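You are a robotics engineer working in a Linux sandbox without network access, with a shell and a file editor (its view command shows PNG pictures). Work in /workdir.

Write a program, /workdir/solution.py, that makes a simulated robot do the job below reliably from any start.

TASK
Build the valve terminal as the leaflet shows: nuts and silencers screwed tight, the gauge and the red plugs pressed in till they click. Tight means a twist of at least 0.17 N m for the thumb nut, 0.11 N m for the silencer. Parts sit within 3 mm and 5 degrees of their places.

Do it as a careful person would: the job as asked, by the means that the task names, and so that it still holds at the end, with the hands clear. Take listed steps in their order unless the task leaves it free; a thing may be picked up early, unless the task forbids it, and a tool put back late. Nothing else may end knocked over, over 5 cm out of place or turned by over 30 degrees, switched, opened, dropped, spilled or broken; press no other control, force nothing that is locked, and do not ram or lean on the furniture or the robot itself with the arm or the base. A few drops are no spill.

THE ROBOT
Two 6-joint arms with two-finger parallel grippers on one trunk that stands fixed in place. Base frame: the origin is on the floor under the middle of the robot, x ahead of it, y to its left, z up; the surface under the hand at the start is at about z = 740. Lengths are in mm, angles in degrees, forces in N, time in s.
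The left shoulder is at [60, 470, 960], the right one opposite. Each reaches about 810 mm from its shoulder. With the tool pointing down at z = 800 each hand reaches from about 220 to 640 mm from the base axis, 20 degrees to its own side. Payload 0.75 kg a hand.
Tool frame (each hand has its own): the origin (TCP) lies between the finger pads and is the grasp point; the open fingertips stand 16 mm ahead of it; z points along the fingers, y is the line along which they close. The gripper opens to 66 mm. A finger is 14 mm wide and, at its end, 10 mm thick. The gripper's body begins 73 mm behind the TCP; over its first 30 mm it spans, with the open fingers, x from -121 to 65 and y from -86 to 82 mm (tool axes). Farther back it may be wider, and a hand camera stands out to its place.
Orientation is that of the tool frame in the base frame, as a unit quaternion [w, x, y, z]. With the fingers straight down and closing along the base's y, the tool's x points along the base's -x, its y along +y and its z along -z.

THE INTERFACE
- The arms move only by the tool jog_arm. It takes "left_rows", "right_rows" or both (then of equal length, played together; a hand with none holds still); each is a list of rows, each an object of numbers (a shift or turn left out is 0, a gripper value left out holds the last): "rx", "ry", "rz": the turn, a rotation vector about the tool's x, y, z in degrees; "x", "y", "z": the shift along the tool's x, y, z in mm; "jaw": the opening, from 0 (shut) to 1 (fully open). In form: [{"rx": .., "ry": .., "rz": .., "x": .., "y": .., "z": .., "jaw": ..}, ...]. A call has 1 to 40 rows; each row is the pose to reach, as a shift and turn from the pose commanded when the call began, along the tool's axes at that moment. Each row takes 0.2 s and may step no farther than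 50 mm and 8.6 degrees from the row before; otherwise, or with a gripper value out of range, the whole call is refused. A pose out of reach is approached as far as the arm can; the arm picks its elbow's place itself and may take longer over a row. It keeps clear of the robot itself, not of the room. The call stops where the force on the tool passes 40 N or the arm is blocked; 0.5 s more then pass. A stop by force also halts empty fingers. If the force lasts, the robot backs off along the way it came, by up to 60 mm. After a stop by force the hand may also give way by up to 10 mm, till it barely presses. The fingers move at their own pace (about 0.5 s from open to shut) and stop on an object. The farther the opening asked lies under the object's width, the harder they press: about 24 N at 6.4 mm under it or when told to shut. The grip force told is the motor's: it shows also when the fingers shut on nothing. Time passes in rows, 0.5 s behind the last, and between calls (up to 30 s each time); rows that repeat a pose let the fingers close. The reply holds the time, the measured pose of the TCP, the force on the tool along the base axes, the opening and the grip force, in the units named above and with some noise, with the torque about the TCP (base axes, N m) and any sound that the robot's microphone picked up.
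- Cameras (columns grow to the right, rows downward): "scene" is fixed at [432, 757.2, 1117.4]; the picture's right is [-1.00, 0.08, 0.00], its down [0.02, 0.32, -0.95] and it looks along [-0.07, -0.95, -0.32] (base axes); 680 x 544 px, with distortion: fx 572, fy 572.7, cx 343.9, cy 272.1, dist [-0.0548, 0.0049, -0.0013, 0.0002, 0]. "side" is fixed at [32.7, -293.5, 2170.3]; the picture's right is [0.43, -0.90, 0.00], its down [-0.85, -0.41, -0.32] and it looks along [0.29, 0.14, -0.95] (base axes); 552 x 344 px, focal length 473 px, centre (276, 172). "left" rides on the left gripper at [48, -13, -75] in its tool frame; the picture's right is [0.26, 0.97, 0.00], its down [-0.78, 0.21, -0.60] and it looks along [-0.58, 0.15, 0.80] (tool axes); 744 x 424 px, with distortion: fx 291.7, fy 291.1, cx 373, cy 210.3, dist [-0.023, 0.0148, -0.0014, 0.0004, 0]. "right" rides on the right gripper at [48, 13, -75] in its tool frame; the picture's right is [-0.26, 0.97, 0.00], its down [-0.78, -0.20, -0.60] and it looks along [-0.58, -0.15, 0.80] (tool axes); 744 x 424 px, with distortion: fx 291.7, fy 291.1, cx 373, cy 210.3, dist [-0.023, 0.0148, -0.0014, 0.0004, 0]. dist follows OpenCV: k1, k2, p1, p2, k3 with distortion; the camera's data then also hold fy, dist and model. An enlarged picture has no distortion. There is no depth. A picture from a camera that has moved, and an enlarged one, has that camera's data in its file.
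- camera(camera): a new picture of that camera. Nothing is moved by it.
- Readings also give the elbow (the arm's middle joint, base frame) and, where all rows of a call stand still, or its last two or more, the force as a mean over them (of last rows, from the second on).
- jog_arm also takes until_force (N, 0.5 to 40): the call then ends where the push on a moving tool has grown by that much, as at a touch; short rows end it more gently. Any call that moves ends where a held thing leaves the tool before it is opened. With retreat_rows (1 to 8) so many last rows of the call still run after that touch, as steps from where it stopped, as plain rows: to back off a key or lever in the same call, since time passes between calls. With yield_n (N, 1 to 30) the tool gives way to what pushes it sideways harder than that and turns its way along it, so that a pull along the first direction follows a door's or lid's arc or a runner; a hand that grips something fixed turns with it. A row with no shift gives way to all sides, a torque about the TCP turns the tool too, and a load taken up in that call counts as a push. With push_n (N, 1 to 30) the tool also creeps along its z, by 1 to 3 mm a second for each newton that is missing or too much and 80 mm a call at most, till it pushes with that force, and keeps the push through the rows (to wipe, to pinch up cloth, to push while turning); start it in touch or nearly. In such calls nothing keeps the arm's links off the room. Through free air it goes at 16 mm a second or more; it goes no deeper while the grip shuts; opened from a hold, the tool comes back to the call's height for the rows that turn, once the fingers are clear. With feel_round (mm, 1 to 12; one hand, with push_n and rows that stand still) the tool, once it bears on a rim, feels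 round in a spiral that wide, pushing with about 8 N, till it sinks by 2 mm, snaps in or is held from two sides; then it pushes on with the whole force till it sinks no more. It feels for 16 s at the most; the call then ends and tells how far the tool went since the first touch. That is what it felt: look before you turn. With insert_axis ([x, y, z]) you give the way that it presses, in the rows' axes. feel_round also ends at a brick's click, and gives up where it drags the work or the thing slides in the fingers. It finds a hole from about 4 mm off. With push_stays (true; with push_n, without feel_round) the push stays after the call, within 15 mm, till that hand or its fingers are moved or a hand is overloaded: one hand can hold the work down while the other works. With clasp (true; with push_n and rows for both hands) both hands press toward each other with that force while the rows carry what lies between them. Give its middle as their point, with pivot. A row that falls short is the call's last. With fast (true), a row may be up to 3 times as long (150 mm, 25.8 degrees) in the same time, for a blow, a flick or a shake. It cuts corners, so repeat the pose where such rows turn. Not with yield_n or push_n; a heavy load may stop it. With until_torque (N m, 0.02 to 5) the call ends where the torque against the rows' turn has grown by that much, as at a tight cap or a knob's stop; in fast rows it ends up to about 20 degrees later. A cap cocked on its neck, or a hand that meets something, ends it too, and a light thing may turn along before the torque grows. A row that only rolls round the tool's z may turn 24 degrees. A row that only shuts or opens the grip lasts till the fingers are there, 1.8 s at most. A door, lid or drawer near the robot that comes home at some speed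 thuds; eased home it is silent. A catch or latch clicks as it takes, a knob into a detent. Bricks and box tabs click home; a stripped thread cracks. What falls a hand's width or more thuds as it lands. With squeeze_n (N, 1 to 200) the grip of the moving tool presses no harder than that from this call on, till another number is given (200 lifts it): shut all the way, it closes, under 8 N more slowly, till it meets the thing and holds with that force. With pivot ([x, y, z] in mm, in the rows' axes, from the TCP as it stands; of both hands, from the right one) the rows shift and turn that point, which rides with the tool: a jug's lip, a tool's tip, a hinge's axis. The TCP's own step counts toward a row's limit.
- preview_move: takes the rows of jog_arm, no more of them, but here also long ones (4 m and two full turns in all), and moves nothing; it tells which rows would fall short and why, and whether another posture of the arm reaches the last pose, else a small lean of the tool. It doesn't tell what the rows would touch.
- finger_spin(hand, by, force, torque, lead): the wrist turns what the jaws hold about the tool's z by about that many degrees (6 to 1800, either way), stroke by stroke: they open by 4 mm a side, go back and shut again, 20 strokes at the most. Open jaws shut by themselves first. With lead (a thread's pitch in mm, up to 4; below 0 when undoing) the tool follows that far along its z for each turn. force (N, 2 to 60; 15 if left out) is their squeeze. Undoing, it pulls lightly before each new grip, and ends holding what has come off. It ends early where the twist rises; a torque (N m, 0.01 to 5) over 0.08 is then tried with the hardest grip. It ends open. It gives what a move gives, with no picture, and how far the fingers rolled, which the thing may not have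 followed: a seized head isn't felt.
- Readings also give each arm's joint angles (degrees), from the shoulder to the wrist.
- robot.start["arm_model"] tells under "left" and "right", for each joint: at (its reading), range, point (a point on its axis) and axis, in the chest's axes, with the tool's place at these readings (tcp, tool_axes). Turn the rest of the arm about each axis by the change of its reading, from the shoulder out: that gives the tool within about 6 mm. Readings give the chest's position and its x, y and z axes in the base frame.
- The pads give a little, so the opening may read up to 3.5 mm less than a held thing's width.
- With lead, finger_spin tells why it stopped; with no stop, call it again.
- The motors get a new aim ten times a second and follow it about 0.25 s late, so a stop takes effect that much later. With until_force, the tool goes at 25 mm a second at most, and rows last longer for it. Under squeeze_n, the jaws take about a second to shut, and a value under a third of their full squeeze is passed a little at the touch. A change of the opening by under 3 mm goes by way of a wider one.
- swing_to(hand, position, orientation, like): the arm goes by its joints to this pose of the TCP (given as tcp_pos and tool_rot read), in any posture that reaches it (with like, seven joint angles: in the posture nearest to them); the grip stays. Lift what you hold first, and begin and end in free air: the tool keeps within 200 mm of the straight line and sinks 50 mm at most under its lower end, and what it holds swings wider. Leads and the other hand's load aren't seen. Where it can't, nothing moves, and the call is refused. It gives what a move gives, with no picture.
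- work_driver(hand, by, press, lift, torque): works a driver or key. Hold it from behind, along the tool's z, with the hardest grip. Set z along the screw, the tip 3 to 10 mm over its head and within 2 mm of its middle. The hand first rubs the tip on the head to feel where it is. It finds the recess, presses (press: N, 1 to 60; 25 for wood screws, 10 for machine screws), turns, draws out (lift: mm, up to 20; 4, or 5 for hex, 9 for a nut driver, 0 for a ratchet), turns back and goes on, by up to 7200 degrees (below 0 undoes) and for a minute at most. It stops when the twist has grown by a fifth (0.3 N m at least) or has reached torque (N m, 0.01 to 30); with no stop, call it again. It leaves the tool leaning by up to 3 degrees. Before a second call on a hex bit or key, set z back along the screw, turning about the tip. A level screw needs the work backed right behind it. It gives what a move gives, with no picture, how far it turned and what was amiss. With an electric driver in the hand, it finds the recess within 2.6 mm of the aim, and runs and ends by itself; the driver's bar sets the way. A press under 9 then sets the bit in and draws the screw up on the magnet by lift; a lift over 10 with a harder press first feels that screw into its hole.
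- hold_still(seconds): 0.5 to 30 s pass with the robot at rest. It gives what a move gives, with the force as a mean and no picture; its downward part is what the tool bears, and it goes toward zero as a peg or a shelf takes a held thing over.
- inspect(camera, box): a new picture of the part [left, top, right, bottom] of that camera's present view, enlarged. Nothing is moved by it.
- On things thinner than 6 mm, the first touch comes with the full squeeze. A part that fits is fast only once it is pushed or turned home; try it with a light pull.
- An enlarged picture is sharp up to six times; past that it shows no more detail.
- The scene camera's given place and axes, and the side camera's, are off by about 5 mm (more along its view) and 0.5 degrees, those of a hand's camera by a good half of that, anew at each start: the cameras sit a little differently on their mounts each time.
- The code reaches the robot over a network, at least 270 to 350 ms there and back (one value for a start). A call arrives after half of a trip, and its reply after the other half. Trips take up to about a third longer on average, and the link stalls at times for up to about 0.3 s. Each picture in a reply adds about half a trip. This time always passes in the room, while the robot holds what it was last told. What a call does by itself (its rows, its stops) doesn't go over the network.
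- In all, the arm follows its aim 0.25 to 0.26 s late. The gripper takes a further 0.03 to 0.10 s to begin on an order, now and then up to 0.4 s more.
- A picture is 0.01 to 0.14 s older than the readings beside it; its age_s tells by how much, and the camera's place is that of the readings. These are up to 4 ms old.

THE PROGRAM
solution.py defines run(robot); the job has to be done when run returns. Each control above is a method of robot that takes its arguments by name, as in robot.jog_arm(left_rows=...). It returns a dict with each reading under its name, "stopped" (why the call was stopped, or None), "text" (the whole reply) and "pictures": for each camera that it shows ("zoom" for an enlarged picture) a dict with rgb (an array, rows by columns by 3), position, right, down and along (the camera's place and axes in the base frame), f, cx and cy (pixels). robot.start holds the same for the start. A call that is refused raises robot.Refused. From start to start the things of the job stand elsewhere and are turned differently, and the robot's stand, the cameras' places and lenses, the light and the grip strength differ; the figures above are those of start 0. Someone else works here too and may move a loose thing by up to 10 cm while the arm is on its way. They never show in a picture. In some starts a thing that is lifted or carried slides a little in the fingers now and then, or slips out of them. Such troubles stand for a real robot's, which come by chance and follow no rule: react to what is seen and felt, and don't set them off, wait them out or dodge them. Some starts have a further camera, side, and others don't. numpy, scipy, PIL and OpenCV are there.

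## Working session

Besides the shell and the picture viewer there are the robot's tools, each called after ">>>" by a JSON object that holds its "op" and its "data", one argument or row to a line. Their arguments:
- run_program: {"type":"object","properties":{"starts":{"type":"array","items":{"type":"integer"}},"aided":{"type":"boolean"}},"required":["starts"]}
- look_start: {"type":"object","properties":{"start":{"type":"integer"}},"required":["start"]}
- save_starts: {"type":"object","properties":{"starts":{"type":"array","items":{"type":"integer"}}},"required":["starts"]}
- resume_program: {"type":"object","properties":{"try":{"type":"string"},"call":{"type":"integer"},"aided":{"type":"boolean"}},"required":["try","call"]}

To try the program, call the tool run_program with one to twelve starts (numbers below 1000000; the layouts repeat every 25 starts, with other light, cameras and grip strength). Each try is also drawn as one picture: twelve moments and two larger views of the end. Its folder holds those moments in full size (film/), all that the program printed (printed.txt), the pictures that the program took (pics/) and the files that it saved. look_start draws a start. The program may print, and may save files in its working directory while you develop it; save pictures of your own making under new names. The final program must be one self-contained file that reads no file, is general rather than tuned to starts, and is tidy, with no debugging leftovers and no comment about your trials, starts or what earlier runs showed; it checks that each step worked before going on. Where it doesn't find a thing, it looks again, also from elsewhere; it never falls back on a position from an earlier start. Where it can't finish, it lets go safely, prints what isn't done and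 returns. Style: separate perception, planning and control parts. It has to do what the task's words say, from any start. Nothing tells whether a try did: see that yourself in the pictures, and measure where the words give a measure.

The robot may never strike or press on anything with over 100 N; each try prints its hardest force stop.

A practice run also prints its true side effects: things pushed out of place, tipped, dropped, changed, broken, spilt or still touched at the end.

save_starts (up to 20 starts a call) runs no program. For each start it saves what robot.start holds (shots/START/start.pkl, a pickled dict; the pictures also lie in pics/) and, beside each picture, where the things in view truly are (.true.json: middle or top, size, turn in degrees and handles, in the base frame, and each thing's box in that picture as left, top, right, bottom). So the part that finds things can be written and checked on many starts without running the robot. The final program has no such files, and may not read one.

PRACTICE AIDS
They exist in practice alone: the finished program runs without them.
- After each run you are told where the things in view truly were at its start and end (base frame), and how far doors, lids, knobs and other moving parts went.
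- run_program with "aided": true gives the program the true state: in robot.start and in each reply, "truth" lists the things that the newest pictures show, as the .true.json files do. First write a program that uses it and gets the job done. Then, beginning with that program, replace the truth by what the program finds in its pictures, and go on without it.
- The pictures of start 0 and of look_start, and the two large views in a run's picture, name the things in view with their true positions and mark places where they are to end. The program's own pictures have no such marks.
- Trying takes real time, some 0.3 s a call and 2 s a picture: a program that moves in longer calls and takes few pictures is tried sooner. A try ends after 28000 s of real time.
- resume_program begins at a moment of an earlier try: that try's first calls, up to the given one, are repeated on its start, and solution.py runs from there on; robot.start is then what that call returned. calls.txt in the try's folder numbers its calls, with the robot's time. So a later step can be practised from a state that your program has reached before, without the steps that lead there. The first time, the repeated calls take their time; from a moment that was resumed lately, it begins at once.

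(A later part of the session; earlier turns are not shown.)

>>> {"op": "run_program", "data": {
  "starts": [25,26,27,28,29,30,31,32,33,34,35,36],
  "aided": true
}}

```text
start 25: the program ran to its end; ended at 111 s after 49 calls; force stops 0; side effects: none; picture: runs/017_start25/film.png
truly, at the start (base frame, mm): solenoid valve middle [500.0, 168.0, 763.0], turned -135.0 degrees; solenoid valve middle [631.0, 228.0, 763.0], turned 145.0 degrees; blanking block middle [592.0, 78.0, 757.0], turned -179.0 degrees; solenoid valve middle [353.0, 120.0, 763.0], turned 177.0 degrees; solenoid valve middle [286.0, 188.0, 763.0], turned 26.0 degrees; clamp bar middle [512.0, -22.0, 745.0], turned -102.0 degrees; thumb nut middle [567.0, -186.0, 749.0], turned -127.0 degrees; silencer middle [462.0, -319.0, 762.0], turned -109.0 degrees; blanking plug middle [425.0, -581.0, 754.0], turned -32.0 degrees; thumb nut middle [491.0, -255.0, 749.0], turned -67.0 degrees; silencer middle [576.0, -253.0, 762.0], turned -167.0 degrees; blanking plug middle [290.0, -478.0, 754.0], turned -148.0 degrees; pressure gauge middle [464.0, -177.0, 757.0], turned 143.0 degrees
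truly, at the end (base frame, mm): solenoid valve middle [500.0, 168.0, 763.0], turned -135.0 degrees; solenoid valve middle [631.0, 228.0, 763.0], turned 145.0 degrees; blanking block middle [592.0, 78.0, 757.0], turned -179.0 degrees; solenoid valve middle [353.0, 120.0, 763.0], turned 177.0 degrees; solenoid valve middle [286.0, 188.0, 763.0], turned 26.0 degrees; clamp bar middle [512.0, -22.0, 745.0], turned -102.0 degrees; thumb nut middle [567.0, -186.0, 749.0], turned -127.0 degrees; silencer middle [462.0, -319.0, 762.0], turned -109.0 degrees; blanking plug middle [425.0, -581.0, 754.0], turned -32.0 degrees; thumb nut middle [491.0, -255.0, 749.0], turned -67.0 degrees; silencer middle [576.0, -253.0, 762.0], turned -167.0 degrees; blanking plug middle [290.0, -478.0, 754.0], turned -148.0 degrees; pressure gauge middle [464.0, -177.0, 757.0], turned 143.0 degrees; light sensor middle [554.0, 452.0, 770.0], turned -90.0 degrees; reflector middle [609.0, 452.0, 773.0], turned -90.0 degrees; side guide middle [637.0, 526.0, 749.0], turned 0.0 degrees

start 26: the program ran to its end; ended at 107 s after 49 calls; force stops 0; side effects: none; picture: runs/017_start26/film.png
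truly, at the start (base frame, mm): solenoid valve middle [406.0, 170.0, 763.0], turned 66.0 degrees; solenoid valve middle [516.0, 7.0, 763.0], turned -60.0 degrees; blanking block middle [625.0, -11.0, 757.0], turned 170.0 degrees; solenoid valve middle [593.0, 165.0, 763.0], turned -57.0 degrees; solenoid valve middle [559.0, -96.0, 763.0], turned -161.0 degrees; clamp bar middle [669.0, 211.0, 745.0], turned 78.0 degrees; thumb nut middle [302.0, -99.0, 749.0], turned -121.0 degrees; silencer middle [506.0, -249.0, 762.0], turned 16.0 degrees; blanking plug middle [503.0, -71.0, 754.0], turned 71.0 degrees; thumb nut middle [348.0, -342.0, 749.0], turned -75.0 degrees; silencer middle [371.0, -435.0, 762.0], turned 120.0 degrees; blanking plug middle [524.0, -295.0, 754.0], turned 133.0 degrees; pressure gauge middle [550.0, -463.0, 757.0], turned 124.0 degrees; leaflet middle [780.0, -131.0, 873.0], turned -91.0 degrees
truly, at the end (base frame, mm): solenoid valve middle [406.0, 170.0, 763.0], turned 66.0 degrees; solenoid valve middle [516.0, 7.0, 763.0], turned -60.0 degrees; blanking block middle [625.0, -11.0, 757.0], turned 170.0 degrees; solenoid valve middle [593.0, 165.0, 763.0], turned -57.0 degrees; solenoid valve middle [559.0, -96.0, 763.0], turned -161.0 degrees; clamp bar middle [669.0, 211.0, 745.0], turned 78.0 degrees; thumb nut middle [302.0, -99.0, 749.0], turned -121.0 degrees; silencer middle [506.0, -249.0, 762.0], turned 16.0 degrees; blanking plug middle [503.0, -71.0, 754.0], turned 71.0 degrees; thumb nut middle [348.0, -342.0, 749.0], turned -75.0 degrees; silencer middle [371.0, -435.0, 762.0], turned 120.0 degrees; blanking plug middle [524.0, -295.0, 754.0], turned 133.0 degrees; pressure gauge middle [550.0, -463.0, 757.0], turned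 124.0 degrees; light sensor middle [604.0, 502.0, 770.0], turned -90.0 degrees; reflector middle [659.0, 502.0, 773.0], turned -90.0 degrees

start 27: the program ran to its end; ended at 108 s after 49 calls; force stops 0; side effects: none; picture: runs/017_start27/film.png
truly, at the start (base frame, mm): solenoid valve middle [533.0, 73.0, 763.0], turned 125.0 degrees; solenoid valve middle [503.0, 144.0, 763.0], turned -2.0 degrees; blanking block middle [657.0, 217.0, 757.0], turned 28.0 degrees; solenoid valve middle [475.0, 288.0, 763.0], turned 27.0 degrees; solenoid valve middle [336.0, 222.0, 763.0], turned -159.0 degrees; clamp bar middle [639.0, 60.0, 745.0], turned -95.0 degrees; thumb nut middle [507.0, -47.0, 749.0], turned -67.0 degrees; silencer middle [639.0, -186.0, 762.0], turned -101.0 degrees; blanking plug middle [456.0, -462.0, 746.0], turned -10.0 degrees; thumb nut middle [544.0, -195.0, 749.0], turned 140.0 degrees; silencer middle [557.0, -93.0, 762.0], turned -51.0 degrees; blanking plug middle [510.0, -482.0, 754.0], turned -113.0 degrees; pressure gauge middle [335.0, -322.0, 757.0], turned -26.0 degrees
truly, at the end (base frame, mm): solenoid valve middle [533.0, 73.0, 763.0], turned 125.0 degrees; solenoid valve middle [503.0, 144.0, 763.0], turned -2.0 degrees; blanking block middle [657.0, 217.0, 757.0], turned 28.0 degrees; solenoid valve middle [475.0, 288.0, 763.0], turned 27.0 degrees; solenoid valve middle [336.0, 222.0, 763.0], turned -159.0 degrees; clamp bar middle [639.0, 60.0, 745.0], turned -95.0 degrees; thumb nut middle [507.0, -47.0, 749.0], turned -67.0 degrees; silencer middle [639.0, -186.0, 762.0], turned -101.0 degrees; blanking plug middle [456.0, -462.0, 746.0], turned -10.0 degrees; thumb nut middle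 [544.0, -195.0, 749.0], turned 140.0 degrees; silencer middle [557.0, -93.0, 762.0], turned -51.0 degrees; blanking plug middle [510.0, -482.0, 754.0], turned -113.0 degrees; pressure gauge middle [335.0, -322.0, 757.0], turned -26.0 degrees; light sensor middle [604.0, 502.0, 770.0], turned -90.0 degrees; reflector middle [659.0, 502.0, 773.0], turned -90.0 degrees

start 28: the program ran to its end; ended at 111 s after 49 calls; force stops 0; side effects: none; picture: runs/017_start28/film.png
truly, at the start (base frame, mm): solenoid valve middle [446.0, 131.0, 763.0], turned -74.0 degrees; solenoid valve middle [506.0, -75.0, 763.0], turned 158.0 degrees; blanking block middle [645.0, 274.0, 757.0], turned 42.0 degrees; solenoid valve middle [491.0, 207.0, 763.0], turned -134.0 degrees; solenoid valve middle [372.0, 249.0, 763.0], turned -47.0 degrees; clamp bar middle [584.0, 68.0, 745.0], turned 116.0 degrees; thumb nut middle [568.0, -248.0, 749.0], turned -24.0 degrees; silencer middle [332.0, -307.0, 762.0], turned 151.0 degrees; blanking plug middle [374.0, -412.0, 754.0], turned -164.0 degrees; thumb nut middle [515.0, -208.0, 749.0], turned 102.0 degrees; silencer middle [731.0, -384.0, 762.0], turned 124.0 degrees; blanking plug middle [323.0, -80.0, 754.0], turned -92.0 degrees; pressure gauge middle [569.0, -97.0, 757.0], turned 69.0 degrees
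truly, at the end (base frame, mm): solenoid valve middle [446.0, 131.0, 763.0], turned -74.0 degrees; solenoid valve middle [506.0, -75.0, 763.0], turned 158.0 degrees; blanking block middle [645.0, 274.0, 757.0], turned 42.0 degrees; solenoid valve middle [491.0, 207.0, 763.0], turned -134.0 degrees; solenoid valve middle [372.0, 249.0, 763.0], turned -47.0 degrees; clamp bar middle [584.0, 68.0, 745.0], turned 116.0 degrees; thumb nut middle [568.0, -248.0, 749.0], turned -24.0 degrees; silencer middle [332.0, -307.0, 762.0], turned 151.0 degrees; blanking plug middle [374.0, -412.0, 754.0], turned -164.0 degrees; thumb nut middle [515.0, -208.0, 749.0], turned 102.0 degrees; silencer middle [731.0, -384.0, 762.0], turned 124.0 degrees; blanking plug middle [323.0, -80.0, 754.0], turned -92.0 degrees; pressure gauge middle [569.0, -97.0, 757.0], turned 69.0 degrees; light sensor middle [604.0, 502.0, 770.0], turned -90.0 degrees; reflector middle [659.0, 502.0, 773.0], turned -90.0 degrees

start 29: the program ran to its end; ended at 109 s after 49 calls; force stops 0; side effects: none; picture: runs/017_start29/film.png
truly, at the start (base frame, mm): solenoid valve middle [543.0, 119.0, 763.0], turned -178.0 degrees; solenoid valve middle [481.0, -185.0, 763.0], turned -10.0 degrees; blanking block middle [551.0, -45.0, 757.0], turned 136.0 degrees; solenoid valve middle [397.0, 154.0, 763.0], turned -167.0 degrees; solenoid valve middle [311.0, 137.0, 763.0], turned -66.0 degrees; clamp bar middle [699.0, 171.0, 745.0], turned 172.0 degrees; thumb nut middle [489.0, 128.0, 749.0], turned -101.0 degrees; silencer middle [457.0, -293.0, 762.0], turned -43.0 degrees; blanking plug middle [532.0, -354.0, 754.0], turned 6.0 degrees; thumb nut middle [551.0,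 -207.0, 749.0], turned 135.0 degrees; silencer middle [573.0, -315.0, 762.0], turned -49.0 degrees; blanking plug middle [563.0, -277.0, 754.0], turned -148.0 degrees; pressure gauge middle [272.0, -395.0, 757.0], turned 120.0 degrees; leaflet middle [760.0, -136.0, 873.0], turned -100.0 degrees
truly, at the end (base frame, mm): solenoid valve middle [543.0, 119.0, 763.0], turned -178.0 degrees; solenoid valve middle [481.0, -185.0, 763.0], turned -10.0 degrees; blanking block middle [551.0, -45.0, 757.0], turned 136.0 degrees; solenoid valve middle [397.0, 154.0, 763.0], turned -167.0 degrees; solenoid valve middle [311.0, 137.0, 763.0], turned -66.0 degrees; clamp bar middle [699.0, 171.0, 745.0], turned 172.0 degrees; thumb nut middle [489.0, 128.0, 749.0], turned -101.0 degrees; silencer middle [457.0, -293.0, 762.0], turned -43.0 degrees; blanking plug middle [532.0, -354.0, 754.0], turned 6.0 degrees; thumb nut middle [551.0, -207.0, 749.0], turned 135.0 degrees; silencer middle [573.0, -315.0, 762.0], turned -49.0 degrees; blanking plug middle [563.0, -277.0, 754.0], turned -148.0 degrees; pressure gauge middle [272.0, -395.0, 757.0], turned 120.0 degrees; light sensor middle [554.0, 502.0, 770.0], turned -90.0 degrees; reflector middle [609.0, 502.0, 773.0], turned -90.0 degrees; side guide middle [637.0, 576.0, 749.0], turned 0.0 degrees

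start 30: the program ran to its end; ended at 108 s after 49 calls; force stops 0; side effects: none; picture: runs/017_start30/film.png
truly, at the start (base frame, mm): solenoid valve middle [331.0, 195.0, 763.0], turned -38.0 degrees; solenoid valve middle [342.0, 111.0, 763.0], turned 154.0 degrees; blanking block middle [536.0, 244.0, 757.0], turned -44.0 degrees; solenoid valve middle [634.0, 159.0, 763.0], turned -96.0 degrees; solenoid valve middle [469.0, 123.0, 763.0], turned 155.0 degrees; clamp bar middle [523.0, -90.0, 745.0], turned 122.0 degrees; thumb nut middle [281.0, -397.0, 749.0], turned -73.0 degrees; silencer middle [428.0, -363.0, 762.0], turned 105.0 degrees; blanking plug middle [363.0, -521.0, 754.0], turned -117.0 degrees; thumb nut middle [516.0, -232.0, 749.0], turned 77.0 degrees; silencer middle [267.0, -281.0, 762.0], turned -65.0 degrees; blanking plug middle [385.0, -339.0, 754.0], turned -97.0 degrees; pressure gauge middle [285.0, -486.0, 757.0], turned 177.0 degrees
truly, at the end (base frame, mm): solenoid valve middle [331.0, 195.0, 763.0], turned -38.0 degrees; solenoid valve middle [342.0, 111.0, 763.0], turned 154.0 degrees; blanking block middle [536.0, 244.0, 757.0], turned -44.0 degrees; solenoid valve middle [634.0, 159.0, 763.0], turned -96.0 degrees; solenoid valve middle [469.0, 123.0, 763.0], turned 155.0 degrees; clamp bar middle [523.0, -90.0, 745.0], turned 122.0 degrees; thumb nut middle [281.0, -397.0, 749.0], turned -73.0 degrees; silencer middle [428.0, -363.0, 762.0], turned 105.0 degrees; blanking plug middle [363.0, -521.0, 754.0], turned -117.0 degrees; thumb nut middle [516.0, -232.0, 749.0], turned 77.0 degrees; silencer middle [267.0, -281.0, 762.0], turned -65.0 degrees; blanking plug middle [385.0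, -339.0, 754.0], turned -97.0 degrees; pressure gauge middle [285.0, -486.0, 757.0], turned 177.0 degrees; light sensor middle [554.0, 452.0, 770.0], turned -90.0 degrees; reflector middle [609.0, 452.0, 773.0], turned -90.0 degrees; side guide middle [637.0, 526.0, 749.0], turned 0.0 degrees

start 31: the program ran to its end; ended at 87 s after 36 calls; force stops 0; side effects: none; picture: runs/017_start31/film.png
truly, at the start (base frame, mm): solenoid valve middle [412.0, 256.0, 763.0], turned 119.0 degrees; solenoid valve middle [380.0, 175.0, 763.0], turned -122.0 degrees; blanking block middle [311.0, 176.0, 757.0], turned 178.0 degrees; solenoid valve middle [570.0, 180.0, 763.0], turned 41.0 degrees; solenoid valve middle [508.0, -38.0, 763.0], turned -129.0 degrees; clamp bar middle [576.0, 8.0, 745.0], turned -99.0 degrees; thumb nut middle [510.0, -97.0, 749.0], turned 91.0 degrees; silencer middle [690.0, -256.0, 762.0], turned -45.0 degrees; blanking plug middle [577.0, -513.0, 754.0], turned -43.0 degrees; thumb nut middle [647.0, -347.0, 749.0], turned 18.0 degrees; silencer middle [501.0, -221.0, 762.0], turned 44.0 degrees; blanking plug middle [552.0, -209.0, 754.0], turned -31.0 degrees; pressure gauge middle [334.0, -383.0, 757.0], turned 80.0 degrees
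truly, at the end (base frame, mm): solenoid valve middle [412.0, 256.0, 763.0], turned 119.0 degrees; solenoid valve middle [380.0, 175.0, 763.0], turned -122.0 degrees; blanking block middle [311.0, 176.0, 757.0], turned 178.0 degrees; solenoid valve middle [570.0, 180.0, 763.0], turned 41.0 degrees; solenoid valve middle [508.0, -38.0, 763.0], turned -129.0 degrees; clamp bar middle [576.0, 8.0, 745.0], turned -99.0 degrees; thumb nut middle [510.0, -97.0, 749.0], turned 91.0 degrees; silencer middle [690.0, -256.0, 762.0], turned -45.0 degrees; blanking plug middle [577.0, -513.0, 754.0], turned -43.0 degrees; thumb nut middle [647.0, -347.0, 749.0], turned 18.0 degrees; silencer middle [501.0, -221.0, 762.0], turned 44.0 degrees; blanking plug middle [552.0, -209.0, 754.0], turned -31.0 degrees; pressure gauge middle [334.0, -383.0, 757.0], turned 80.0 degrees; light sensor middle [604.0, 502.0, 770.0], turned -90.0 degrees; leaflet middle [764.0, 43.0, 873.0], turned -78.0 degrees; reflector middle [659.0, 502.0, 773.0], turned -90.0 degrees
Traceback (most recent call last):
  File "solution.py", line 879, in dev_run
    try: job(rec)
         ~~~^^^^^
  File "solution.py", line 1011, in job
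    transit(A, view_pose(C, h, apply(F, [-80, -100, 30]), 300, 15, 0, 280)); P = A.picture()
    ~~~~~~~^^^^^^^^^^^^^^^^^^^^^^^^^^^^^^^^^^^^^^^^^^^^^^^^^^^^^^^^^^^^^^^^
  File "solution.py", line 893, in transit
    q = A.joints_for(T); n = int(np.abs(q - A.joints).max() / 7) + 2
  File "solution.py", line 725, in joints_for
    raise Blocked("out of reach")
<run_path>.Blocked: out of reach

start 32: the program ran to its end; ended at 111 s after 49 calls; force stops 0; side effects: none; picture: runs/017_start32/film.png
truly, at the start (base frame, mm): solenoid valve middle [676.0, 257.0, 763.0], turned -120.0 degrees; solenoid valve middle [348.0, 157.0, 763.0], turned 170.0 degrees; blanking block middle [458.0, 190.0, 757.0], turned 45.0 degrees; solenoid valve middle [448.0, 264.0, 763.0], turned -25.0 degrees; solenoid valve middle [397.0, 180.0, 763.0], turned 179.0 degrees; clamp bar middle [584.0, 91.0, 745.0], turned -47.0 degrees; thumb nut middle [317.0, 37.0, 749.0], turned -149.0 degrees; silencer middle [507.0, -80.0, 762.0], turned 109.0 degrees; blanking plug middle [387.0, -522.0, 754.0], turned 85.0 degrees; thumb nut middle [573.0, -110.0, 749.0], turned -166.0 degrees; silencer middle [400.0, -296.0, 762.0], turned -171.0 degrees; blanking plug middle [316.0, -268.0, 754.0], turned -150.0 degrees; pressure gauge middle [562.0, -205.0, 757.0], turned 75.0 degrees
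truly, at the end (base frame, mm): solenoid valve middle [676.0, 257.0, 763.0], turned -120.0 degrees; solenoid valve middle [348.0, 157.0, 763.0], turned 170.0 degrees; blanking block middle [458.0, 190.0, 757.0], turned 45.0 degrees; solenoid valve middle [448.0, 264.0, 763.0], turned -25.0 degrees; solenoid valve middle [397.0, 180.0, 763.0], turned 179.0 degrees; clamp bar middle [584.0, 91.0, 745.0], turned -47.0 degrees; thumb nut middle [317.0, 37.0, 749.0], turned -149.0 degrees; silencer middle [507.0, -80.0, 762.0], turned 109.0 degrees; blanking plug middle [387.0, -522.0, 754.0], turned 85.0 degrees; thumb nut middle [573.0, -110.0, 749.0], turned -166.0 degrees; silencer middle [400.0, -296.0, 762.0], turned -171.0 degrees; blanking plug middle [316.0, -268.0, 754.0], turned -150.0 degrees; pressure gauge middle [562.0, -205.0, 757.0], turned 75.0 degrees; light sensor middle [604.0, 502.0, 770.0], turned -90.0 degrees; reflector middle [659.0, 502.0, 773.0], turned -90.0 degrees

start 33: the program ran to its end; ended at 107 s after 49 calls; force stops 0; side effects: none; picture: runs/017_start33/film.png
truly, at the start (base frame, mm): solenoid valve middle [309.0, 215.0, 763.0], turned 6.0 degrees; solenoid valve middle [419.0, 241.0, 763.0], turned -146.0 degrees; blanking block middle [520.0, -2.0, 757.0], turned 118.0 degrees; solenoid valve middle [384.0, 148.0, 763.0], turned -108.0 degrees; solenoid valve middle [464.0, -89.0, 763.0], turned 131.0 degrees; clamp bar middle [549.0, 139.0, 745.0], turned -105.0 degrees; thumb nut middle [643.0, -462.0, 749.0], turned 110.0 degrees; silencer middle [357.0, -557.0, 762.0], turned 171.0 degrees; blanking plug middle [274.0, -474.0, 754.0], turned 30.0 degrees; thumb nut middle [456.0, -148.0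, 749.0], turned -149.0 degrees; silencer middle [455.0, -319.0, 750.0], turned -86.0 degrees; blanking plug middle [541.0, -338.0, 754.0], turned 25.0 degrees; pressure gauge middle [504.0, -249.0, 757.0], turned -40.0 degrees; leaflet middle [743.0, -209.0, 873.0], turned -94.0 degrees
truly, at the end (base frame, mm): solenoid valve middle [309.0, 215.0, 763.0], turned 6.0 degrees; solenoid valve middle [419.0, 241.0, 763.0], turned -146.0 degrees; blanking block middle [520.0, -2.0, 757.0], turned 118.0 degrees; solenoid valve middle [384.0, 148.0, 763.0], turned -108.0 degrees; solenoid valve middle [464.0, -89.0, 763.0], turned 131.0 degrees; clamp bar middle [549.0, 139.0, 745.0], turned -105.0 degrees; thumb nut middle [643.0, -462.0, 749.0], turned 110.0 degrees; silencer middle [357.0, -557.0, 762.0], turned 171.0 degrees; blanking plug middle [274.0, -474.0, 754.0], turned 30.0 degrees; thumb nut middle [456.0, -148.0, 749.0], turned -149.0 degrees; silencer middle [455.0, -319.0, 750.0], turned -86.0 degrees; blanking plug middle [541.0, -338.0, 754.0], turned 25.0 degrees; pressure gauge middle [504.0, -249.0, 757.0], turned -40.0 degrees; light sensor middle [554.0, 452.0, 770.0], turned -90.0 degrees; reflector middle [609.0, 452.0, 773.0], turned -90.0 degrees; side guide middle [637.0, 526.0, 749.0], turned 0.0 degrees

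start 34: the program ran to its end; ended at 112 s after 49 calls; force stops 0; side effects: none; picture: runs/017_start34/film.png
truly, at the start (base frame, mm): solenoid valve middle [302.0, 107.0, 763.0], turned 133.0 degrees; solenoid valve middle [397.0, 100.0, 763.0], turned 156.0 degrees; blanking block middle [438.0, 16.0, 757.0], turned 8.0 degrees; solenoid valve middle [494.0, 176.0, 763.0], turned 30.0 degrees; solenoid valve middle [410.0, 195.0, 763.0], turned -46.0 degrees; clamp bar middle [536.0, -49.0, 745.0], turned 90.0 degrees; thumb nut middle [570.0, -417.0, 749.0], turned -6.0 degrees; silencer middle [406.0, -364.0, 762.0], turned 63.0 degrees; blanking plug middle [540.0, -215.0, 754.0], turned 172.0 degrees; thumb nut middle [491.0, -168.0, 749.0], turned 123.0 degrees; silencer middle [526.0, -267.0, 762.0], turned -13.0 degrees; blanking plug middle [494.0, -307.0, 754.0], turned -15.0 degrees; pressure gauge middle [335.0, -365.0, 757.0], turned -47.0 degrees
truly, at the end (base frame, mm): solenoid valve middle [302.0, 107.0, 763.0], turned 133.0 degrees; solenoid valve middle [397.0, 100.0, 763.0], turned 156.0 degrees; blanking block middle [438.0, 16.0, 757.0], turned 8.0 degrees; solenoid valve middle [494.0, 176.0, 763.0], turned 30.0 degrees; solenoid valve middle [410.0, 195.0, 763.0], turned -46.0 degrees; clamp bar middle [536.0, -49.0, 745.0], turned 90.0 degrees; thumb nut middle [570.0, -417.0, 749.0], turned -6.0 degrees; silencer middle [406.0, -364.0, 762.0], turned 63.0 degrees; blanking plug middle [540.0, -215.0, 754.0], turned 172.0 degrees; thumb nut middle [491.0, -168.0, 749.0], turned 123.0 degrees; silencer middle [526.0, -267.0, 762.0], turned -13.0 degrees; blanking plug middle [494.0, -307.0, 754.0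], turned -15.0 degrees; pressure gauge middle [335.0, -365.0, 757.0], turned -47.0 degrees; light sensor middle [554.0, 452.0, 770.0], turned -90.0 degrees; reflector middle [609.0, 452.0, 773.0], turned -90.0 degrees; side guide middle [637.0, 526.0, 749.0], turned 0.0 degrees

start 35: the program ran to its end; ended at 107 s after 49 calls; force stops 0; side effects: none; picture: runs/017_start35/film.png
truly, at the start (base frame, mm): solenoid valve middle [704.0, 229.0, 763.0], turned 60.0 degrees; solenoid valve middle [312.0, -3.0, 763.0], turned -29.0 degrees; blanking block middle [513.0, -26.0, 757.0], turned 173.0 degrees; solenoid valve middle [550.0, 137.0, 763.0], turned 127.0 degrees; solenoid valve middle [439.0, 165.0, 763.0], turned 66.0 degrees; clamp bar middle [562.0, -42.0, 745.0], turned 94.0 degrees; thumb nut middle [625.0, -409.0, 749.0], turned -172.0 degrees; silencer middle [659.0, -206.0, 762.0], turned 116.0 degrees; blanking plug middle [360.0, -257.0, 754.0], turned 95.0 degrees; thumb nut middle [336.0, -420.0, 749.0], turned -85.0 degrees; silencer middle [559.0, -293.0, 762.0], turned -82.0 degrees; blanking plug middle [354.0, -360.0, 754.0], turned -102.0 degrees; pressure gauge middle [549.0, -214.0, 757.0], turned 41.0 degrees
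truly, at the end (base frame, mm): solenoid valve middle [704.0, 229.0, 763.0], turned 60.0 degrees; solenoid valve middle [312.0, -3.0, 763.0], turned -29.0 degrees; blanking block middle [513.0, -26.0, 757.0], turned 173.0 degrees; solenoid valve middle [550.0, 137.0, 763.0], turned 127.0 degrees; solenoid valve middle [439.0, 165.0, 763.0], turned 66.0 degrees; clamp bar middle [562.0, -42.0, 745.0], turned 94.0 degrees; thumb nut middle [625.0, -409.0, 749.0], turned -172.0 degrees; silencer middle [659.0, -206.0, 762.0], turned 116.0 degrees; blanking plug middle [360.0, -257.0, 754.0], turned 95.0 degrees; thumb nut middle [336.0, -420.0, 749.0], turned -85.0 degrees; silencer middle [559.0, -293.0, 762.0], turned -82.0 degrees; blanking plug middle [354.0, -360.0, 754.0], turned -102.0 degrees; pressure gauge middle [549.0, -214.0, 757.0], turned 41.0 degrees; light sensor middle [604.0, 502.0, 770.0], turned -90.0 degrees; reflector middle [659.0, 502.0, 773.0], turned -90.0 degrees

start 36: the program ran to its end; ended at 106 s after 49 calls; force stops 0; side effects: none; picture: runs/017_start36/film.png
truly, at the start (base frame, mm): solenoid valve middle [381.0, 223.0, 763.0], turned -23.0 degrees; solenoid valve middle [520.0, 175.0, 763.0], turned 55.0 degrees; blanking block middle [487.0, 258.0, 757.0], turned 37.0 degrees; solenoid valve middle [607.0, 136.0, 763.0], turned 15.0 degrees; solenoid valve middle [723.0, 211.0, 763.0], turned 165.0 degrees; clamp bar middle [582.0, -67.0, 745.0], turned 118.0 degrees; thumb nut middle [464.0, -471.0, 749.0], turned -79.0 degrees; silencer middle [626.0, -213.0, 762.0], turned -119.0 degrees; blanking plug middle [548.0, -267.0, 754.0], turned -18.0 degrees; thumb nut middle [327.0, -172.0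, 750.0], turned -112.0 degrees; silencer middle [337.0, -377.0, 762.0], turned 101.0 degrees; blanking plug middle [629.0, -308.0, 754.0], turned -30.0 degrees; pressure gauge middle [382.0, -465.0, 757.0], turned 120.0 degrees
truly, at the end (base frame, mm): solenoid valve middle [381.0, 223.0, 763.0], turned -23.0 degrees; solenoid valve middle [520.0, 175.0, 763.0], turned 55.0 degrees; blanking block middle [487.0, 258.0, 757.0], turned 37.0 degrees; solenoid valve middle [607.0, 136.0, 763.0], turned 15.0 degrees; solenoid valve middle [723.0, 211.0, 763.0], turned 165.0 degrees; clamp bar middle [582.0, -67.0, 745.0], turned 118.0 degrees; thumb nut middle [464.0, -471.0, 749.0], turned -79.0 degrees; silencer middle [626.0, -213.0, 762.0], turned -119.0 degrees; blanking plug middle [548.0, -267.0, 754.0], turned -18.0 degrees; thumb nut middle [327.0, -172.0, 750.0], turned -112.0 degrees; silencer middle [337.0, -377.0, 762.0], turned 101.0 degrees; blanking plug middle [629.0, -308.0, 754.0], turned -30.0 degrees; pressure gauge middle [382.0, -465.0, 757.0], turned 120.0 degrees; light sensor middle [604.0, 502.0, 770.0], turned -90.0 degrees; reflector middle [659.0, 502.0, 773.0], turned -90.0 degrees
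```

```bash
cd /workdir && ls runs/017_start25/pics | tail -8; ./mont 4 480 $(for n in 25 26 27 28 29 30 32 33 34 35 36; do ls runs/017_start$n/pics/*zoom*.png; done); for n in 25 26 27 28 29 30 31 32 33 34 35 36; do grep -h "manifold" runs/017_start$n/notes.txt | awk '{printf "%s ",$5}'; grep -A5 "cal" runs/017_start$n/notes.txt | tail -1 >/dev/null; grep -o "\]\] \[[0-9 ].*" runs/017_start$n/notes.txt | tail -1; done
```

```text
056_left.json
056_left.png
059_left.json
059_left.png
061_left.json
061_left.png
064_left.json
064_left.png
0.99 0.99 0.99 0.88 0.99 0.99 0.99 0.99 0.93 0.99 ]] [374.56 -88.72 775.88  -0.05  -0.    -0.53]
0.96 0.98 0.99 0.82 0.99 0.99 0.98 0.99 0.93 1.0 ]] [420.11 -35.4  775.67   0.01   0.01   0.66]
0.97 0.96 0.99 0.83 0.99 0.98 0.99 0.99 0.85 1.0 ]] [423.9  -37.56 775.86   0.01  -0.07   0.19]
0.96 0.96 0.99 0.81 0.98 0.95 0.99 0.99 0.87 0.99 ]] [425.95 -36.01 775.97   0.    -0.11  -0.29]
0.98 0.98 0.99 0.84 0.99 0.91 0.99 0.96 0.85 0.99 ]] [374.42 -37.3  775.88   0.    -0.06   0.35]
0.97 0.99 0.87 0.99 0.95 1.0 0.99 0.88 1.0 ]] [373.19 -86.1  775.69   0.04  -0.19   1.2 ]
0.96 0.97 0.99 0.81 0.99 0.97 0.99 0.99 0.86 0.99 ]] [417.3  -35.53 775.82   0.04  -0.12   0.76]
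0.96 0.98 0.99 0.82 0.99 0.94 0.99 0.99 0.82 0.99 ]] [417.18 -41.77 775.77   0.05   0.02   0.19]
0.98 0.98 0.99 0.83 0.99 0.97 0.98 0.99 0.86 0.99 ]] [373.2  -91.94 775.75   0.02  -0.14  -0.33]
0.97 0.98 0.99 0.84 0.99 0.99 0.99 0.99 0.85 1.0 ]] [373.58 -87.54 776.25  -0.05  -0.1   -0.52]
0.96 0.96 0.99 0.83 1.0 0.63 0.29 0.87 0.14 0.31 ]] [439.82 -48.1  776.48  -0.02   0.01  -1.51]
0.97 0.98 1.0 0.84 0.99 0.98 0.99 0.99 0.81 1.0 ]] [420.44 -38.56 776.02   0.01   0.01  -0.24]
```

View /workdir/tmp/a.png

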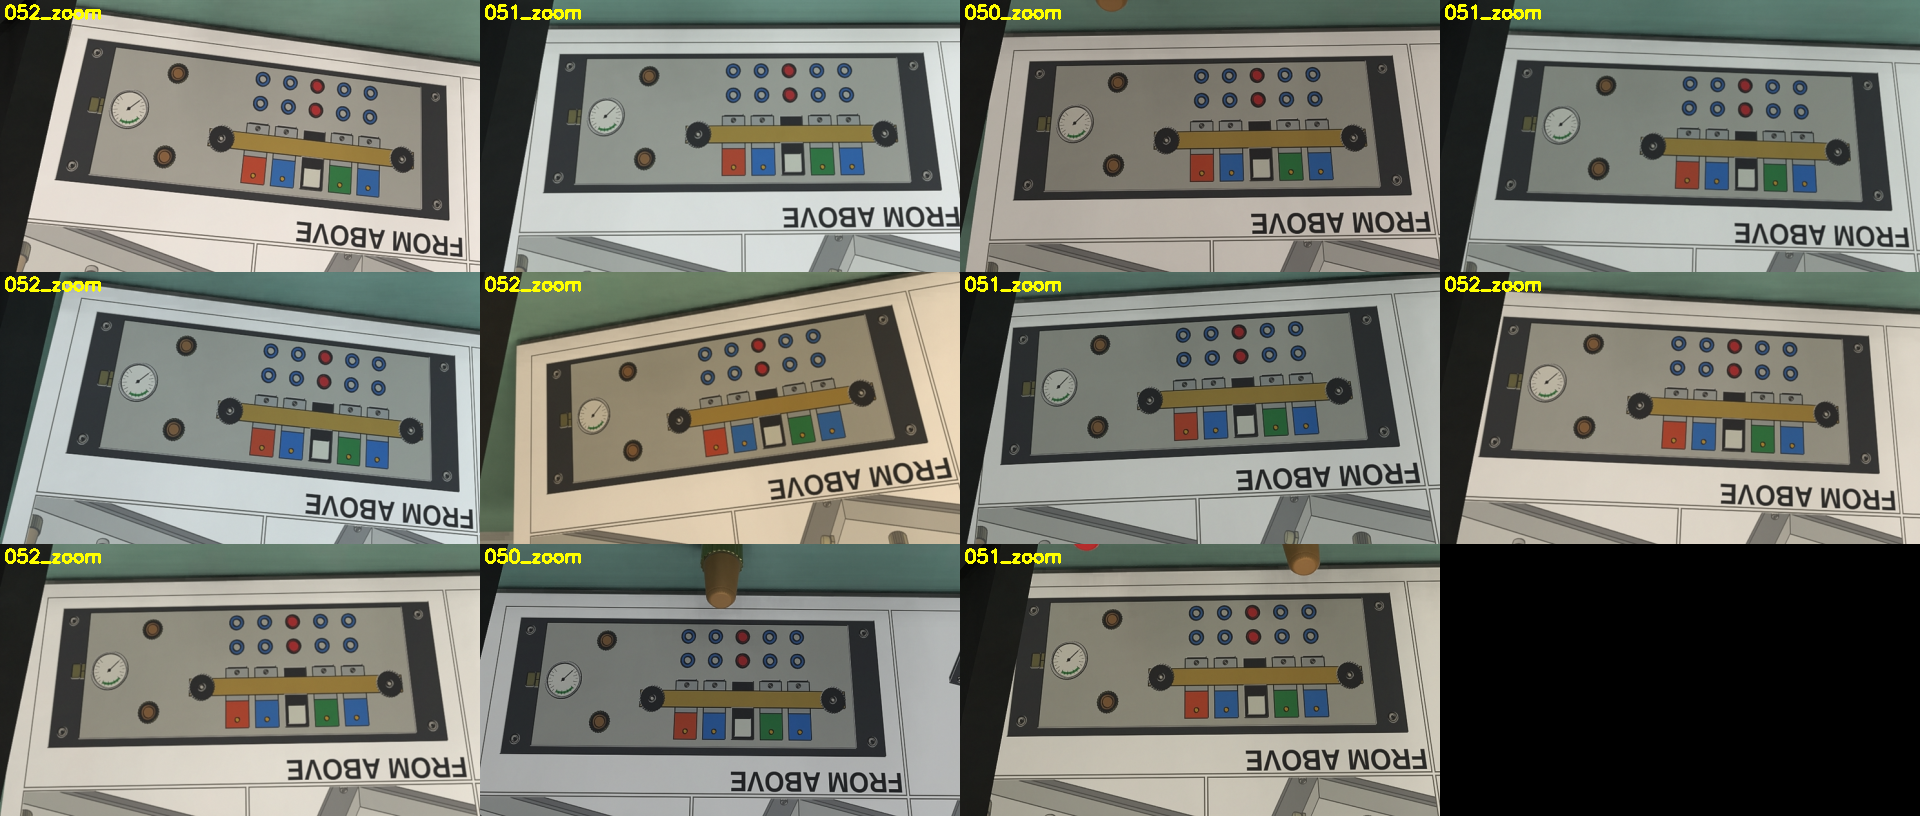

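```bash
cd /workdir
head -12 runs/017_start35/notes.txt | cut -c1-120;  head -7 runs/017_start30/notes.txt | cut -c1-120; ls runs/017_start35/pics/*left.png | head -3; ./mont 2 744 $(ls runs/017_start35/pics/*left.png | sed -n 2,3p) $(ls runs/017_start30/pics/*right.png | sed -n 2,3p)
```

```text
[4 8] manifold right 0.96 1021 [-0.09 -0.17 -0.16 -0.68  0.86 -0.09]
[6 12] manifold right 0.96 1034 [ 6.39  0.09 -0.08  0.08  0.14 -0.13]
[8 17] manifold right 0.99 916 [-1.48  3.49  1.29 -0.36  0.08 -0.08]
[10 22] manifold right 0.83 1050 [ 0.03 -1.01 -0.34  0.02  0.27  0.08]
[12 27] manifold right 1.0 971 [-0.1  -0.12 -0.2  -0.18  0.08 -0.04]
[15 39] manifold left 0.63 976 [-2.54  1.88 12.79  1.44 -8.42  1.43]
[17 43] manifold left 0.29 956 [-3.59 -1.48 -1.62 -0.15 -0.04  0.45]
[19 48] manifold left 0.87 933 [-4.3  12.21 -8.48  0.64 -2.81  1.15]
[21 54] manifold left 0.14 1011 [-3.07  0.11  0.05  0.11 -0.22 -0.48]
[23 59] manifold left 0.31 978 [ 3.24 -0.82 -0.78  0.19 -0.06 -0.04]
[24 65] cal [[ 2.5   1.77 -2.15 -9.09 -1.37  0.77]
 [-1.9  -9.34 -3.39  0.16  0.11  0.11]
[4 8] no grid
[6 12] manifold right 0.97 1010 [-0.69 -4.3   8.28 -1.25 -1.78 -1.41]
[8 17] manifold right 0.99 917 [-1.99 -4.3   0.2  -0.21  0.23  0.19]
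[10 23] manifold right 0.87 1013 [ 0.91 -0.33 -0.05 -0.39 -0.24 -0.24]
[12 28] manifold right 0.99 952 [ 0.    0.16  0.07  0.03 -0.02 -0.  ]
[15 40] manifold left 0.95 1091 [ 0.11 -0.05 -0.47 -0.04  0.52 -0.  ]
[17 44] manifold left 1.0 971 [ 1.39 -0.19  1.06 -0.42  0.24  0.42]
runs/017_start35/pics/000_left.png
runs/017_start35/pics/019_left.png
runs/017_start35/pics/022_left.png
```

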